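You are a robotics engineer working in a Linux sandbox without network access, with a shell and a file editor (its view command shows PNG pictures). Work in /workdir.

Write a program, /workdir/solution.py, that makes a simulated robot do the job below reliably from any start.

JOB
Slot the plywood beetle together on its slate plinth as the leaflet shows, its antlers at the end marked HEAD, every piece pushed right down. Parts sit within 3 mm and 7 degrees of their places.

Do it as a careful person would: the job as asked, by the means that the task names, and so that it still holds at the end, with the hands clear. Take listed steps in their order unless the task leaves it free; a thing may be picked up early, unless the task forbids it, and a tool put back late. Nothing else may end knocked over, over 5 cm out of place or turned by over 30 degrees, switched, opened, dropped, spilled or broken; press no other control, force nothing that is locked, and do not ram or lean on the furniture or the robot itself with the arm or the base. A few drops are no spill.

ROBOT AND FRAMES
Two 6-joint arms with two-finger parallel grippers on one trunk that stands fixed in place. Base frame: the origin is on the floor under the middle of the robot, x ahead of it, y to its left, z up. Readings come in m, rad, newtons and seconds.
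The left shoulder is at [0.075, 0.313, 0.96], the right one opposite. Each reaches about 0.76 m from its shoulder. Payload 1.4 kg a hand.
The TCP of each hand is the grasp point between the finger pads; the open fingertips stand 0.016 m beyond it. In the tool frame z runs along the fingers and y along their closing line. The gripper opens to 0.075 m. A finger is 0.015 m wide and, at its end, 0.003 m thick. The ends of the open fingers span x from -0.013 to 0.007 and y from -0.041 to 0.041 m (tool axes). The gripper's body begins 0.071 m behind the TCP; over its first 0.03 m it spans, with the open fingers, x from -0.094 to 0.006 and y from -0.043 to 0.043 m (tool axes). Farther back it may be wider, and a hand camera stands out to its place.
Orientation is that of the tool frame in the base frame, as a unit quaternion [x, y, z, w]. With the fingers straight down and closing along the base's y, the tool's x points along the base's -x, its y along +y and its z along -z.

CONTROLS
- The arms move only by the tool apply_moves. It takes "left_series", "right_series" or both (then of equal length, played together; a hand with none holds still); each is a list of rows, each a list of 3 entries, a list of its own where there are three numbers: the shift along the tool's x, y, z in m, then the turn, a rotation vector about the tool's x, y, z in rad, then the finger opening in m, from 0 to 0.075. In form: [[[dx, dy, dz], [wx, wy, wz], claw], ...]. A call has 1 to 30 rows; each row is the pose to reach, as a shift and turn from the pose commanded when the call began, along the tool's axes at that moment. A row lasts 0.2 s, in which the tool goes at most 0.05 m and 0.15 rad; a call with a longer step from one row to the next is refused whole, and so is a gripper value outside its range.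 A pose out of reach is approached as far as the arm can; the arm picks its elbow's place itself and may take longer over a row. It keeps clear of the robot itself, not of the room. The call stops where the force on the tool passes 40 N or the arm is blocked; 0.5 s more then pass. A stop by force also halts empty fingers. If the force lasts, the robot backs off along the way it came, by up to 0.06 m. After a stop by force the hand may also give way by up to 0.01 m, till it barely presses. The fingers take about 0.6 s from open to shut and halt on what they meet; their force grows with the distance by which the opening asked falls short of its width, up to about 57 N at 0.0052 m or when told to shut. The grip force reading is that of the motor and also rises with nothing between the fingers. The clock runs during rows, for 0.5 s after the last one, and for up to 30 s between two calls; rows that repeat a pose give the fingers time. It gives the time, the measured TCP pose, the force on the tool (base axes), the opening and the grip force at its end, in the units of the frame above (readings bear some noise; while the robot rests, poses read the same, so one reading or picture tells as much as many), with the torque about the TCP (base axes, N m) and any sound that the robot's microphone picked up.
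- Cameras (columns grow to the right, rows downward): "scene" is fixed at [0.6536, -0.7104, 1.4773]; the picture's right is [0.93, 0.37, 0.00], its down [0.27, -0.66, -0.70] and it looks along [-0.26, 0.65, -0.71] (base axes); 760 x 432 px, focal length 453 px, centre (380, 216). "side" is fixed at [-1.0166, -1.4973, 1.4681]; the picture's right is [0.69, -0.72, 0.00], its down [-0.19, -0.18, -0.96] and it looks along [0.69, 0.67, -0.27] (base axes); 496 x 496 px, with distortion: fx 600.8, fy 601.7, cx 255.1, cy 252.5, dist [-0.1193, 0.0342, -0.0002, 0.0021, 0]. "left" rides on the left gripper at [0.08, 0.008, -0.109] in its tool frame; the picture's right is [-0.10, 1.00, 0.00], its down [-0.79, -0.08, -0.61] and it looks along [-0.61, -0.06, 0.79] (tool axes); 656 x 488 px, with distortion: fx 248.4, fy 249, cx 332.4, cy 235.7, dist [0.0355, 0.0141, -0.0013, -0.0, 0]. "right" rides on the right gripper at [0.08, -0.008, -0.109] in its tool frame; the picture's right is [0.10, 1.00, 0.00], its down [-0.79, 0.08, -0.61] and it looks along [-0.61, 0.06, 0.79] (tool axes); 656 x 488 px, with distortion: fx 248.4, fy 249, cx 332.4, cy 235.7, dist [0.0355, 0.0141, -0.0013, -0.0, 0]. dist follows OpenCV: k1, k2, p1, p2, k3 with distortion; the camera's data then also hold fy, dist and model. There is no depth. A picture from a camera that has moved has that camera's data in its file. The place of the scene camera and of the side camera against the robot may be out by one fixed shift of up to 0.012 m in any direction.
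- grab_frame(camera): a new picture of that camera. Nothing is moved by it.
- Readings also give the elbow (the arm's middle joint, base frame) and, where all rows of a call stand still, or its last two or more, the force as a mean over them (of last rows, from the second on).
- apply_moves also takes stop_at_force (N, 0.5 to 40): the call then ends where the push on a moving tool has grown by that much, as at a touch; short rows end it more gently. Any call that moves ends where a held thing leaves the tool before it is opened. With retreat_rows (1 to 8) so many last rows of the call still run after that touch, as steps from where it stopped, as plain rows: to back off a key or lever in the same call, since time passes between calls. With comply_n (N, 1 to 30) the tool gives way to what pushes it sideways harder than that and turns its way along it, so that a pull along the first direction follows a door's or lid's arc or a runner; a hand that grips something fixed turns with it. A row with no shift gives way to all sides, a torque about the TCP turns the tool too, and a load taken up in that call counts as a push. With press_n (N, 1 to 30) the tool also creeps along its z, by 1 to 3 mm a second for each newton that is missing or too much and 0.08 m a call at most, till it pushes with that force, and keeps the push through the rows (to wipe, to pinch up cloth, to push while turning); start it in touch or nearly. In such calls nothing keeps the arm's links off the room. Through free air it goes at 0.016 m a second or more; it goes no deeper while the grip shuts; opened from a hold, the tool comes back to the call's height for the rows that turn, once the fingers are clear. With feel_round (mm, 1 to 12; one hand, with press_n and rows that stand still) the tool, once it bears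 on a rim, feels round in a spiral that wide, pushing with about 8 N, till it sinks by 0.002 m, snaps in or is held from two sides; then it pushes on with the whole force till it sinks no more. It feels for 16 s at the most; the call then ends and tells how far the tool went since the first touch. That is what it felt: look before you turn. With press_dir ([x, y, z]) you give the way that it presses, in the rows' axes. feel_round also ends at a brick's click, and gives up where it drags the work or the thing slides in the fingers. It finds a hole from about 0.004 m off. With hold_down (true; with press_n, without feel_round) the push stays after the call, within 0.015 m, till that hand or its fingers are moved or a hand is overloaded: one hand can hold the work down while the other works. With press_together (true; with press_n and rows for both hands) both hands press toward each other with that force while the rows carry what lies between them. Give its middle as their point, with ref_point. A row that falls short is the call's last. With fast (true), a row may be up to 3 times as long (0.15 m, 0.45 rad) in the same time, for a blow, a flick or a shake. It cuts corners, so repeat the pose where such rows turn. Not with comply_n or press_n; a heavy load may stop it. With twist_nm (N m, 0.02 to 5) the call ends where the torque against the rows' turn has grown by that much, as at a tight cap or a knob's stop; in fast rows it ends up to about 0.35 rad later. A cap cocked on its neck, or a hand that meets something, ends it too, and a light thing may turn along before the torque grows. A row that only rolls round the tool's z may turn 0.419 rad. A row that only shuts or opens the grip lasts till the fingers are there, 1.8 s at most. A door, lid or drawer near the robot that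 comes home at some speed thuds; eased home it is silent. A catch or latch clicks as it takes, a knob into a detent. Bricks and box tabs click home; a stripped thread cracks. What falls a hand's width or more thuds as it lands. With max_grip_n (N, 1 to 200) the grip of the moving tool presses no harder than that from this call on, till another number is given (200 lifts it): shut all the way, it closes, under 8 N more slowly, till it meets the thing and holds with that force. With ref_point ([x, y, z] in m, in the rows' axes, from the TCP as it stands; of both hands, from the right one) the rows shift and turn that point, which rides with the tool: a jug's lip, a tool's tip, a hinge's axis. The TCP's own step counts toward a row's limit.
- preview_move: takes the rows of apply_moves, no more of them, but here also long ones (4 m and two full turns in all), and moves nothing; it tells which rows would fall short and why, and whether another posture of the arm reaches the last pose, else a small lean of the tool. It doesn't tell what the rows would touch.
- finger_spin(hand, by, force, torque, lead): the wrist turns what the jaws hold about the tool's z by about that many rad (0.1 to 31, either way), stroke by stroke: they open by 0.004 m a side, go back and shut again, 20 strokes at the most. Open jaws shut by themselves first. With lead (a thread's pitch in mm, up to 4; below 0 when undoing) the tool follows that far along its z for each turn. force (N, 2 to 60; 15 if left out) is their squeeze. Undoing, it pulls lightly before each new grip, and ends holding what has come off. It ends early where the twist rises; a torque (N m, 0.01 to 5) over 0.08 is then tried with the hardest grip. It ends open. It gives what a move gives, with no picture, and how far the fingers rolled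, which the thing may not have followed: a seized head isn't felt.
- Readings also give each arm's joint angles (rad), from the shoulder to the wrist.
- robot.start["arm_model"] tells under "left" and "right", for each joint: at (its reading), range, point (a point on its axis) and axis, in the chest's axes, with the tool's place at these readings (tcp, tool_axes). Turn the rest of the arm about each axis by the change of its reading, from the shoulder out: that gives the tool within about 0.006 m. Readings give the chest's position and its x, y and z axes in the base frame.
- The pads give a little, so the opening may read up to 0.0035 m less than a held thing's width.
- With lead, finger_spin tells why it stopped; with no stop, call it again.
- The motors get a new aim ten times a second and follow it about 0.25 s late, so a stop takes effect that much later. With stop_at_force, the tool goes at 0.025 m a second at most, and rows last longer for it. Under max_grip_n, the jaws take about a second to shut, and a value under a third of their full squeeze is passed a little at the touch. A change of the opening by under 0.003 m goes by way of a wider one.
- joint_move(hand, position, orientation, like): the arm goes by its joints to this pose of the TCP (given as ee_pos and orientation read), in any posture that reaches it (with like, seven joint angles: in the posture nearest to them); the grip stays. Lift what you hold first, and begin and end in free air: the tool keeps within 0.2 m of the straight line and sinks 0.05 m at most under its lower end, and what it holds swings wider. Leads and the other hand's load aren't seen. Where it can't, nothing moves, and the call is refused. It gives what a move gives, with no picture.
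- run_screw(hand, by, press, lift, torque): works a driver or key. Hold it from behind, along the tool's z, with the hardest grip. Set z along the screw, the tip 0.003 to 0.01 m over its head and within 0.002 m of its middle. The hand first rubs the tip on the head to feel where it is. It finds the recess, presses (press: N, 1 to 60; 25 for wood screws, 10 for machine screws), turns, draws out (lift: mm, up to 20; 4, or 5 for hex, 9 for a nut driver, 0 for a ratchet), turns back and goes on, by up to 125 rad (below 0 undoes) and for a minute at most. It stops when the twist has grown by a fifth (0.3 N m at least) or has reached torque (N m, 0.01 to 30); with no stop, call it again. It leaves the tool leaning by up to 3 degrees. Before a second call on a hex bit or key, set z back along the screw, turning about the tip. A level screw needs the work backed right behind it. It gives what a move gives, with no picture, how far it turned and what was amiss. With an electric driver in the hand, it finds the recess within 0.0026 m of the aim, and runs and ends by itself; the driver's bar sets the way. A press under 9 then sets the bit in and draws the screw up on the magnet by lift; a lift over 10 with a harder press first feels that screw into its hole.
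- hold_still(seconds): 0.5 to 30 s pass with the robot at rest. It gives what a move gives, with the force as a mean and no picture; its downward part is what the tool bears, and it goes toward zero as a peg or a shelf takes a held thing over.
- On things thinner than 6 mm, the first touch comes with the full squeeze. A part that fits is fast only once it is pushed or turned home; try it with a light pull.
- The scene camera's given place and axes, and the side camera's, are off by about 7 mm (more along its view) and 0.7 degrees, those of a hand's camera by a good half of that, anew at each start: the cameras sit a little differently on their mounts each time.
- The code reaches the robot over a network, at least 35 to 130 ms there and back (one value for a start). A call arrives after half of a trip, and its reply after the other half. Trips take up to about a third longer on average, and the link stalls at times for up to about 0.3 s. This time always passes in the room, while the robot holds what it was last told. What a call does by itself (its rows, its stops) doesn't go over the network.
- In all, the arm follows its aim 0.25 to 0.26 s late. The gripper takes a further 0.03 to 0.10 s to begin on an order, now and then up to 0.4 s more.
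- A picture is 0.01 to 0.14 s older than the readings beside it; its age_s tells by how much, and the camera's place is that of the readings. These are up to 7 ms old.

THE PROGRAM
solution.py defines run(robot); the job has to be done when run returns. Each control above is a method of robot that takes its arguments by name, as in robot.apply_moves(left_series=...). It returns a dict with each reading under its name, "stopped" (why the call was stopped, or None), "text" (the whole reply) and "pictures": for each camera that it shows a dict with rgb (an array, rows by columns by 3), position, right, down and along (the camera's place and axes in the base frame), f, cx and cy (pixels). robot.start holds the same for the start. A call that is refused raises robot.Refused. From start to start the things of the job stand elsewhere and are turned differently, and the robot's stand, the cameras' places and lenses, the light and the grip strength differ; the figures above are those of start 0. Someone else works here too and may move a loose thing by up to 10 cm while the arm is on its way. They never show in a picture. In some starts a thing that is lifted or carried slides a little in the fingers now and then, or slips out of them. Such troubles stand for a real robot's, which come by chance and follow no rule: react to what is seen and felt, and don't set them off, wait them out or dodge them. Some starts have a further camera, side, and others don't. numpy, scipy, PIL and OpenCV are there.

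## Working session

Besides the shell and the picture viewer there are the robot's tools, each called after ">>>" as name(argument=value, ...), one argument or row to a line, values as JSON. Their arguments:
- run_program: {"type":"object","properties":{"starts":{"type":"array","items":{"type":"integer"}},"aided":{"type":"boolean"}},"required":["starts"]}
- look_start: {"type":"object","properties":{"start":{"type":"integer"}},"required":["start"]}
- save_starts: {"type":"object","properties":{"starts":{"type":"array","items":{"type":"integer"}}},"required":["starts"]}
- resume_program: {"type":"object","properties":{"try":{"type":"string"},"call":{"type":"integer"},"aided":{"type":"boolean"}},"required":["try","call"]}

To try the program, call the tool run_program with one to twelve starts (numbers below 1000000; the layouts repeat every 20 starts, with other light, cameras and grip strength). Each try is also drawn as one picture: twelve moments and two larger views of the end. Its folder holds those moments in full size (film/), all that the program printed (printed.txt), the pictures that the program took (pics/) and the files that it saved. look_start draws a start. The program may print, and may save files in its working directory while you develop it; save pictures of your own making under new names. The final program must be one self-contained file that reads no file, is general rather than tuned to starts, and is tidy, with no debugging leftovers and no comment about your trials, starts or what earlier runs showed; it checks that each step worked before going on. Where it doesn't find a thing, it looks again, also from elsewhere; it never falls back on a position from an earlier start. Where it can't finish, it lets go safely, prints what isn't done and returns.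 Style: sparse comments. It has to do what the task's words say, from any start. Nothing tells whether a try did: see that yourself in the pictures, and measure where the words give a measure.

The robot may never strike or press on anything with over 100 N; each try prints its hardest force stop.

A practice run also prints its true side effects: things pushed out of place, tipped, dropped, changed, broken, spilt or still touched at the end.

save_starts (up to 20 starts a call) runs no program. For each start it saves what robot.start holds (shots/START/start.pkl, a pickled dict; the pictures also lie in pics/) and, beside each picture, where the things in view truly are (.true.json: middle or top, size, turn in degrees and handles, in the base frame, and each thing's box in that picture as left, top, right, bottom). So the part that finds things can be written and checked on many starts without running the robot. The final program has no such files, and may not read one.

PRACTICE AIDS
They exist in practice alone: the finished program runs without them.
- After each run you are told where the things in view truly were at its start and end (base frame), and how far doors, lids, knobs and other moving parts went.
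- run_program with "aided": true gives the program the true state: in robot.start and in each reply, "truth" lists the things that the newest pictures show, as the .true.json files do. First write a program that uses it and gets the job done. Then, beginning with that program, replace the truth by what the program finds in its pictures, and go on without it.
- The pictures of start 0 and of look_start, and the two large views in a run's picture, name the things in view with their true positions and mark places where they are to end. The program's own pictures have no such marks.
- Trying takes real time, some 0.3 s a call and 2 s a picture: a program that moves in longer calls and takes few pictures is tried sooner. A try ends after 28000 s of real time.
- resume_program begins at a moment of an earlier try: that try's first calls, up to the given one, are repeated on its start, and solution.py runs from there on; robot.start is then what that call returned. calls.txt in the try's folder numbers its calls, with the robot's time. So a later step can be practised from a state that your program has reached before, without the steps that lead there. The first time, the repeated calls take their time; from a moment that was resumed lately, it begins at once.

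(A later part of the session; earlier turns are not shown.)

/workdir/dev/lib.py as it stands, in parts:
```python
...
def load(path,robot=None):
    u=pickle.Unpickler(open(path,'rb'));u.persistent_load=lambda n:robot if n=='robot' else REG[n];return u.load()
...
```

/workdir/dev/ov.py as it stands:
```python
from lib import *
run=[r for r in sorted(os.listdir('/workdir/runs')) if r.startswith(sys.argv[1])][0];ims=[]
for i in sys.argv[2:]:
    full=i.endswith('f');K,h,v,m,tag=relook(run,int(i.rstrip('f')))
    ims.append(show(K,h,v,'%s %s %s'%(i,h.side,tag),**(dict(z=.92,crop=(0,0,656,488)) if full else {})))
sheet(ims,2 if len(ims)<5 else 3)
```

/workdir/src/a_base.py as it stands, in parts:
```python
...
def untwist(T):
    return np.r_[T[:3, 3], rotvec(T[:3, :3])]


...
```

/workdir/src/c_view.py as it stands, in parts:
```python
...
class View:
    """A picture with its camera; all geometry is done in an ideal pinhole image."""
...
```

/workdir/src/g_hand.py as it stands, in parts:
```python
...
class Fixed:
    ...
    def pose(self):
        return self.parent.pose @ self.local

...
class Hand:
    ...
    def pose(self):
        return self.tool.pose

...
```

```bash
cd /workdir; for r in 017 018; do dev/lg $r 330| cut -c6- | sed 's/  */ /g'; done
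```

```text
LOOK 1 r above leg arch 0.61/1505
grasp miss [-2.9 0.6 -1.7] [0. 0. 0. 0. 0. 0.]
grasp miss [ 1.3 -1.4 -0.7] [-1.9 1.4 -1.3 0. 0. 0. ]
width 0.0055
watch 4.9 [-0.2 -0.9 1.1 1.5 -0.6 1.6]
LOOK 2 l 0.54/914 held 0.53/92 [ 1.4 0. 0.1 -1. -12.7 0.9]
LOOK 3 r 0.46/510 held 0.46/183 [ 1.3 0.3 1.1 -0.9 -10.4 13.6]
--- A 1 [ 0.2 -1.5 9.7 3.3 -1.8 -0.3] 5.0
 0 [-0.5 -2.8 9.7 1.9 -9.1 -3.9] 1.9
 1 [ 1.8 -8.4 9.1 -18.6 -12.7 -14.5] 1.8
 2 [ 3.7 -13.1 8.9 -38.5 -10.6 -10.6] 2.0
 3 [ 5.4 -14.9 9.2 -42. -10.2 -7.6] 2.7
--- A -1 [ 0.3 0.3 10. 3.1 0.5 1.8] 6.3
 0 [ -0.3 -1. 9.2 5.9 -11.9 -8.5] 1.8
 1 [-0.2 -0.8 8.1 2.5 -8.7 -3.4] 2.6
 2 [ 1.1 -0. 7.4 -2.1 -3.6 -0.5] 2.0
 3 [-1. 0.2 1. 4.4 3.5 -4.3] 1.7
--- A 1 [ 0.2 -1.9 9.4 3. -2. 4.6] 6.0
 0 [-0.1 -4.6 8.9 -9.4 -3.6 -9.4] 3.3
 1 [ -0.7 -8.1 9.1 -20.7 -3.4 -14.6] 4.3
 2 [ 0.6 -8.9 9.1 -25.1 -3.6 -1.6] 3.0
 3 [ 2.2 -8.9 9.3 -21.1 -3.2 0.1] 3.2
--- A -1 [-0. 0.3 9.5 -2.6 -0.9 1.9] 4.8
 0 [ -0.6 -3.4 8.9 -14.9 -4.4 -11.7] 3.5
 1 [ -0.4 -6.7 9.2 -25. -3.9 -14.3] 3.5
 2 [ 1. -8.7 9.3 -31.2 -5.5 -7.7] 4.3
 3 [ 1.6 -8.4 9.2 -31.1 -5.4 -2.5] 3.9
--- A 1 [ 0.6 -0.4 9.2 1.9 -0.5 -2.6] 7.0
 0 [ 1.1 0.3 7.9 0. -2.2 0.5] 3.6
 1 [ 1.1 -0.9 7.9 5.1 -0.8 -2.6] 3.2
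 2 [0.8 0.4 2.7 6.5 2.3 0.7] 1.3
--- A -1 [ 0.3 0.6 9.1 3. -2.1 0.2] 9.0
 0 [-1.6 -0.5 7.7 1. -1.3 -7.7] 2.3
 1 [-0.3 0.1 1.6 4.2 1. -3.9] 0.1
LOOK 4 l 0.54/812 held 0.51/88 [ 3.4 0.3 0.6 -2.9 -27.5 13.8]
LOOK 5 r 0.46/486 held 0.47/179 [ 2.1 0.4 0.6 -1.5 -31.3 16.1]
--- B 1 [ -0.1 -1. 11. -28.9 -0.7 -4.1] 5.1
 0 [ 3.3 -2.3 10.7 -47.5 -18.2 -9.5] 1.3
 1 [ 2.3 0.9 9.9 -49.8 -22.2 -13.7] 1.2
 2 [ 4.1 4.8 10. -56.3 -21.3 -9.8] -0.2
 3 [ 4. 3.3 10. -76.8 -15.9 -17.7] -1.0
--- B -1 [ 0.1 0.9 10.3 32.1 -6.1 -3.9] 6.7
 0 [ -1. -0.1 9.2 43.8 -14.8 -6.2] 4.6
 1 [-1.6 -1.2 8.8 61. -8.1 -4.5] 3.8
 2 [-3.4 -1.9 8.4 72.4 -3. -5. ] 3.0
 3 [-1.1 -1.2 7.5 85.3 3.3 -0.7] 3.9
--- B 1 [ 1.3 -2. 9.7 -32.1 2.2 3.1] 6.5
 0 [ 3.8 -2.7 10.1 -54.9 -1.6 -0.8] 0.0
 1 [ 1.2 -4. 10.6 -74.1 -8.6 -8.3] 1.3
 2 [ 1.9 -2.7 10.1 -83.1 -2.7 -3.5] -0.9
 3 [ 1.3 -2.4 10.2 -97. -7.1 -8.8] 0.1
--- B -1 [-0.6 1.1 9.4 34. 0.7 1.8] 6.2
 0 [ 0.3 -0.6 9. 37.8 3. -0.3] 3.0
 1 [ 0.9 -0.1 8.4 54.1 4.2 4.1] 1.6
 2 [-1.4 -1.1 7.7 70.2 5.3 -0.8] 3.2
 3 [-1.8 -0.4 2.6 88.6 10.4 1.8] 1.9
--- B 1 [ -0.4 -1.7 9.9 -29.3 1.7 -2.6] 5.7
 0 [ 0.4 -1.8 10. -49.2 -2.4 -4.7] 1.6
 1 [ -1.6 -2.6 9.9 -67.6 0.6 -4.2] 0.8
 2 [ 0.4 -2.1 10.3 -81.4 -1.5 -7.9] 1.7
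 3 [ -0.3 -1.1 10.5 -93.6 -4.7 -9.8] 0.6
--- B -1 [ 0.2 1.4 9.8 31.8 -3.4 0.1] 6.6
 0 [ 1.2 0.4 9.5 44.3 2.6 -2.6] 3.2
 1 [ 0.6 -0.6 9.1 51.8 0.2 -1.5] 4.9
 2 [ 1.4 -2.9 9.3 58.4 2.2 11. ] 5.2
 3 [ 1.6 -8.6 9. 59.2 0.3 -6.1] 3.1
LOOK 6 l 0.55/727 held 0.49/95 [ 3.4 0.4 -0.2 -2.1 -36.8 16.5]
LOOK 7 r 0.47/525 held 0.48/187 [ 2.1 0.4 0.5 -0.2 -40.6 15.8]
--- D 1 [ -1.1 -1.1 10.4 -27.9 4.9 -1.4] 7.9
 0 [ -2. -1.5 9.5 -46.4 -5. -6.8] 1.8
 1 [ -2.5 -1.1 8.9 -59.6 -6.4 -11.5] 1.5
 2 [ -3.2 -0.5 1.9 -75.7 2.3 -8.7] -2.9
--- D -1 [ 0.9 1.6 9.5 26.5 -1.9 1.5] 8.1
 0 [ -0.4 -3.8 9.8 29.2 -2.6 -12.5] 5.8
 1 [ 0.5 -9.6 9.7 28.9 -2.6 -13.2] 5.1
 2 [ 2.5 -12.4 9.5 29.8 -2.1 -8.3] 6.2
 3 [ 2.5 -14.5 9.6 36.8 -4.5 -2.5] 5.6
--- D 1 [ 0. -1.1 9.9 -29.1 -2.9 0.2] 8.7
 0 [ 1. -2.8 10.4 -44.5 -6. -17.2] 4.1
 1 [ 0.4 -2.5 10.3 -68.5 -7.5 -6.3] 2.6
 2 [ 0.4 -3.5 10.8 -88.3 -10.3 -11.4] 1.5
 3 [ -0.7 -2.9 10.7 -98.3 -7.3 -19.1] 2.3
--- D -1 [-0.1 1.7 10.3 29.8 -1.9 -5. ] 7.7
 0 [ 0.5 -4.9 9.8 24.9 -5.3 -12.1] 5.6
 1 [ 2.6 -10.4 9.9 19.8 -3.8 -1.5] 4.5
 2 [ 1. -16.9 9.5 13.7 -5.5 -12.7] 5.5
 3 [ -0.4 -22.9 9.7 18.8 -6.7 -20. ] 5.8
--- D 1 [ -1.5 -1.3 9.7 -30.6 3.6 -0.1] 9.4
 0 [ -1.6 -1.5 10.1 -48.2 -1.1 -2.6] 0.8
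 1 [ -1.8 -1. 9.6 -64.2 -2.3 -7.6] 2.4
 2 [ -2.5 -0.6 9.2 -72.5 -2.6 -12.6] 3.2
 3 [ -3.1 0.4 1.7 -89.8 4.9 -12.2] -1.1
--- D -1 [ 0.1 1.3 9.9 30. -1.8 -2.1] 8.5
 0 [ 2.5 -2.6 9.5 28.9 -0.4 -11. ] 7.2
 1 [ 3.1 -7.5 9.5 27.5 -1.3 -7.9] 6.3
 2 [ 2.9 -14.4 9.6 23.2 -1.6 -8.2] 5.8
 3 [ 1.2 -18.7 9.5 25.6 -4.7 -8.4] 6.1
LOOK 8 l 0.55/708 held 0.50/96 [ 4.4 0.4 0.1 -0.5 -42.3 16.1]
LOOK 9 r 0.47/537 held 0.48/189 [ 2.1 0.5 0.7 0.8 -44.2 15.7]
--- C 1 [-0.2 -2.2 10.9 -4.7 0. -4.2] 4.2
!! apply_moves 157 None the right tool went since the first touch: [-0.0009, 0.0001, -0.0005]
 felt [ -1.1 -3.6 10. -31.3 -35. 5.3] [-4.8 -1.4 10.9]
 sync [ 1.7 -3. 10.9 -30.2 -39.7 8.4] [2. 1.7 1.4]
--- C -1 [ 0.4 0.5 13.2 -1.4 3.3 -0.5] 4.6
!! apply_moves 162 None the right tool went since the first touch: [-0.0009, -0.0013, -0.0028]
 felt [ -0.3 -1.8 10.9 -58.5 -75.1 5.3] [2.3 4.3 9.3]
 sync [ 3.1 -1. 11.2 -57.8 -80.1 10.2] [-2.7 -2.5 1.1]
--- C 1 [ 0. -1.3 15.6 0.9 0.7 -0.1] 5.8
!! apply_moves 167 None the right tool went since the first touch: [-0.0003, -0.0014, -0.0053]
 felt [ -1.9 -3.5 9.8 -39.7 -46.1 -0.8] [-0.3 0.9 10.4]
 sync [ 2.3 -2.3 10.5 -38.7 -51. 7.2] [ 0.4 -0.7 0.3]
--- C -1 [ 0.5 1.5 13.7 -1.3 4.1 2. ] 5.2
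!! apply_moves 172 None the right tool went since the first touch: [-0.0008, -0.001, -0.0034]
 felt [ -0.9 -0.7 10.1 -56.7 -52.4 4. ] [ 2.6 2.3 10.3]
 sync [ 2.9 0.5 10.3 -51.5 -57.7 9.2] [-0.4 -0.3 1.6]
LOOK 10 l 0.56/791 held 0.52/82 [ 1.1 0.5 0.1 0.5 -6.2 15.7]
LOOK 11 r 0.48/499 held 0.49/174 [ 0.6 0.5 2. 2. -5.5 15.3]
LOOK 1 r above leg arch 0.50/1585 plinth 0.34/52
grasp miss [-1.7 0.4 0.6] [-0.4 0.3 -0.9 0. 0. 2.6]
width 0.0056
watch 3.4 [-0.3 -1.3 1.9 0.4 -0.5 0.2]
LOOK 2 l 0.60/1193 held 0.61/108 [ 0.2 0. -0.7 1.2 2.7 1.4]
LOOK 3 r 0.58/2072 held 0.44/131 [-0.5 -0.1 0.3 -0.2 2.3 6.1]
--- A 1 [-0.6 -0.8 9.4 -2.6 3.5 -3.1] 8.2
 0 [-0.6 -1.1 9.5 -3. 4.4 -7.2] 4.6
 1 [-0.3 -2.4 9.6 -6.7 6.1 -9.6] 5.9
 2 [ -0.8 -4.7 9.8 -6.6 12.4 -15.9] 4.8
 3 [ -0.6 -7. 9.9 -16.5 8.3 -9.9] 4.8
--- A -1 [ 1.5 0.9 10.4 -2.3 2.8 -1.8] 7.0
 0 [-0.9 0.4 2.6 -2.7 13.5 -4. ] 0.2
--- A 1 [ 0.9 -1.3 10.2 -4. 3. 2.2] 7.1
 0 [ 0.6 -0.7 10.1 4. 5.7 -3.7] 4.1
 1 [ 0.6 0.1 9.9 8.3 6.3 -3.6] 5.3
 2 [ 0.3 -0. 9.3 6. 6.2 -5.8] 5.2
 3 [-1.2 -0.4 2.1 3.9 12.6 -6.1] 0.8
--- A -1 [ 0.7 1.3 9.5 -2.3 1.4 0.3] 6.5
 0 [ 0.3 1.1 9.4 -0.6 2. -1.6] 5.1
 1 [-0.4 0.5 6.7 -6.5 7.4 -3.9] 2.5
--- A 1 [-0.2 -0.8 10.5 -4.1 3.3 -1.7] 6.5
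 0 [-0.4 -0.4 10.2 8.1 6.8 -7.9] 5.4
 1 [-0.2 0.4 9.6 5.6 2.5 -3.7] 4.5
 2 [-1.9 0.1 1. 6. 14.8 -6.2] -0.7
--- A -1 [-0.5 0.7 9.2 -4.4 3.4 -1.8] 6.5
 0 [-0.6 0.8 9.4 -4.5 5.5 -1.7] 4.4
 1 [-1.8 0.3 1.2 -2.2 18.1 -4.3] 0.9
LOOK 4 l 0.39/1166 held 0.56/113 [-2.2 -0. -4.7 1.3 -4.6 6.9] plinth 0.32/174 leg arch 0.23/183 leg arch 0.30/172
LOOK 5 r 0.57/1971 held 0.41/135 [-0.9 -0. -3. -0.4 5.1 7.7]
--- B 1 [ -0.1 -1.3 7.6 -31.8 1.8 1.3] 6.7
 0 [ -0.3 -0.1 6.8 -38.9 14.3 -15.8] 3.9
--- B -1 [-0.3 1.1 -0.9 22.6 1.5 -3.6] 1.6
--- B 1 [ 0. -1. 7.8 -32.5 6.4 -0.7] 5.7
 0 [ -0.7 -0.1 7.6 -33.2 11.2 0.6] 3.2
 1 [ -1. 1.7 6.4 -47.7 16.4 -7. ] 1.9
--- B -1 [-0.4 1.9 8.3 25.4 2.6 1. ] 5.9
 0 [-0.7 -0. 8.9 46.1 4.7 -5.7] 1.2
 1 [-0.7 0.1 5.7 48. 1.2 -1.1] -1.0
--- B 1 [ -0.4 -1.7 8.6 -27.2 3.4 -0.6] 5.2
 0 [ -0.5 -0.1 7.9 -39.7 12.9 4.7] 4.0
 1 [ -1.1 1.3 7.1 -46.5 15.3 -4.2] 3.9
 2 [ -0.8 1.8 6.7 -54.8 15.3 -5.7] 3.5
--- B -1 [ 0.1 0.5 8.6 27.2 3. 0.2] 5.8
 0 [ -0.4 -1. 7. 36.8 5. -23.6] 0.7
LOOK 6 l 0.40/1165 held 0.62/122 [-2.4 -0. -4.8 0.8 -0.3 8.2] spine 0.35/43 plinth 0.30/173 leg arch 0.22/178 leg arch 0.30/173
LOOK 7 r 0.57/1946 held 0.41/126 [-0.5 -0. -2.6 -1.5 2.8 8.6]
--- D 1 [ 0.3 -1. 7.8 -30.8 2.5 -1.4] 7.5
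 0 [ 0.4 0.2 7.3 -33.6 11. 4. ] 5.2
 1 [ 0.2 1.3 6.6 -46.9 11.1 1.8] 6.5
--- D -1 [ 1. 1.7 7.3 25.1 0.7 3.8] 8.2
 0 [ 0.3 1.6 6.8 36.4 -7.6 6.5] 1.9
--- D 1 [ -0.4 -1.4 8.8 -32.5 3.4 -3.3] 7.3
 0 [ -0.1 -0.7 8.3 -38.8 17.1 -11.9] 6.2
 1 [ -0.2 -0.2 8.2 -47.8 11.9 -11.6] 4.8
 2 [ 0.3 1.8 7.6 -60.1 9.5 -2.2] 4.7
 3 [ 1.2 1.7 4.2 -74.3 13. -6.4] 3.6
--- D -1 [ 0.8 1.7 8.5 27.4 1.3 -2.4] 8.1
 0 [ 0.3 0.5 8.7 47.7 1.5 -10.2] 3.3
 1 [ 1. -0.4 7.7 60.2 -4.3 -5. ] 1.1
 2 [ 1.3 -1. -1.4 63.9 -5.3 -3. ] -0.3
--- D 1 [ -1.1 -0.2 7.9 -33.5 1.6 4.8] 8.2
 0 [ -0.6 0.9 8.1 -36.7 4.6 -17.5] 6.3
 1 [ -0.2 2.1 8.3 -46.6 7.9 -17.8] 6.5
 2 [ 0.5 2.5 8.4 -62.5 9.1 -18.1] 6.8
 3 [ 0.7 2.5 8.1 -69.1 11.6 -10.6] 6.8
--- D -1 [-1.2 1.2 8.3 27.1 3.3 2.2] 7.8
 0 [-1.3 0.6 8.6 45.3 3.5 -3.4] 3.2
 1 [-1.5 -1.3 9. 48. 1.1 -2.1] 1.4
 2 [-1.1 -3.4 8.9 60.4 1.4 -4. ] 2.4
 3 [ 0.9 -5.9 9.1 71.4 0.9 -7.2] 3.4
LOOK 8 l 0.39/1160 held 0.66/109 [-2.3 -0. -4.8 -0.8 10. 8.8] spine 0.33/46 plinth 0.26/170 leg arch 0.21/176 leg arch 0.30/176
LOOK 9 r 0.56/1943 held 0.46/138 [-0.9 -0. -2.3 -2.1 12.1 9.2]
--- C 1 [-0. -0.6 8.4 -2.4 2.6 6. ] 3.7
!! apply_moves 185 stopped in row 2 (right hand): it sank and bears again, or is held from two sides; the commanded pose is now the measured one the right tool went since the first touch: [0.0023, 0.0004, -0.0104] stopped in row 2 (right hand): it sank and bears again, or is held from two sides; the commanded pose is now th
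 felt [ 3.2 -1.3 -2.9 11.5 9.1 -5.3] [ 0.7 0.9 -0.7]
 sync [ 2. -0.1 -2.5 9.7 9.7 -2.7] [ 0.1 -0.8 0.1]
--- C -1 [-0.3 1.1 8.9 -7.3 1.3 1.9] 3.6
!! apply_moves 190 None the right tool went since the first touch: [-0.0005, 0.0012, -0.001]
 felt [ -1.3 5. 6.9 -3.2 -27.1 0.9] [-4.5 -7.6 10.3]
 sync [ 0.9 1.3 8.3 -6.3 -29.3 -2.9] [1.1 0.5 0.3]
--- C 1 [ 1.1 -1. 9.9 -2.2 1.7 -1.9] 4.3
!! apply_moves 195 None the right tool went since the first touch: [-0.0007, -0.0009, -0.0022]
 felt [ 0.7 -0.1 6.9 40.1 -1.6 -3.3] [ 1.9 -0.9 11.9]
 sync [-0.3 -0.1 7.7 41.6 5.7 -5.7] [-1.3 -0.8 0.1]
--- C -1 [ 0.7 0.3 8.1 -5. -0.1 -2.1] 3.8
!! apply_moves 200 None the right tool went since the first touch: [-0.0005, 0.0009, -0.0008]
 felt [ -0.5 4.4 6.4 3.4 -32.4 -1.2] [-1.3 -6.9 11.2]
 sync [ 1.4 0.5 7.2 -0.3 -29.2 -5.4] [ 0.6 -0.1 0.2]
LOOK 10 l 0.42/1163 held 0.60/113 [-3.8 -0. -1.2 -1.7 50.2 9.7] plinth 0.30/171 leg arch 0.24/177 leg arch 0.32/174
LOOK 11 r 0.59/2029 held 0.42/139 [-2.8 -0. -0. -3.4 50.8 10.3]
```

```bash
cd /workdir/dev; python - <<'E'
from lib import *
for run,ids in (('018_start54',range(1,12)),('017_start51',range(1,12))):
  for i in ids:
    K,h,pic,tag=load(f'/workdir/runs/{run}/k{i:03d}.pkl');v=View(pic)
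    print(run,i,h.side,untwist(inv(h.chain.pose(h.q)@h.camera.local)@v.told)/MM,pic.get('age_s'))
E
python ov.py 018 2 4 5 10
```

```text
018_start54 1 right [ 0.87 -0.92 -0.55  1.72 -0.82 -3.42] 0.031
018_start54 2 left [-1.35  0.72 -0.83  1.12 -0.09  1.51] 0.034
018_start54 3 right [ 0.25 -0.32  0.1   0.76 -1.2  -2.84] 0.035
018_start54 4 left [ -0.51   3.93   1.77 -10.43  -2.16   8.5 ] 0.028
018_start54 5 right [ 0.35 -0.01 -0.05  0.22 -0.87 -1.01] 0.039
018_start54 6 left [ -0.23   4.81   2.55 -13.88  -2.6    9.76] 0.025
018_start54 7 right [-0.15  0.04  0.21  0.46  0.29 -0.48] 0.013
018_start54 8 left [ -0.42   5.36   3.05 -16.2   -2.46  11.47] 0.04
018_start54 9 right [-0.23 -0.3   0.05 -0.97  0.18 -1.8 ] 0.044
018_start54 10 left [ -0.7    4.89   2.28 -15.68  -2.03  10.4 ] 0.014
018_start54 11 right [ 0.15  0.34  0.13 -0.55 -0.34 -0.72] 0.036
017_start51 1 right [-1.71  0.08  0.66  2.71  1.26  1.17] 0.091
017_start51 2 left [-0.6   1.35  1.39  1.2   4.67  2.32] 0.104
017_start51 3 right [-0.6  -1.41 -0.31 -0.67 -1.25  1.18] 0.089
017_start51 4 left [ 1.44  3.88  1.56 -0.03  4.57 13.05] 0.106
017_start51 5 right [-0.54 -1.38 -0.18 -2.03  1.98  2.58] 0.115
017_start51 6 left [ 1.49  4.66  2.09 -1.93  4.75 14.4 ] 0.101
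017_start51 7 right [-0.33 -0.9  -0.42 -0.79  0.95  4.31] 0.089
017_start51 8 left [ 1.46  4.92  2.25 -3.24  5.02 15.05] 0.111
017_start51 9 right [-0.1  -0.76 -0.51 -1.21  1.01  3.27] 0.096
017_start51 10 left [ 1.4   4.86  2.06 -3.96  5.4  15.54] 0.087
017_start51 11 right [-0.47 -1.14 -0.37 -1.59  3.32  2.52] 0.112
```

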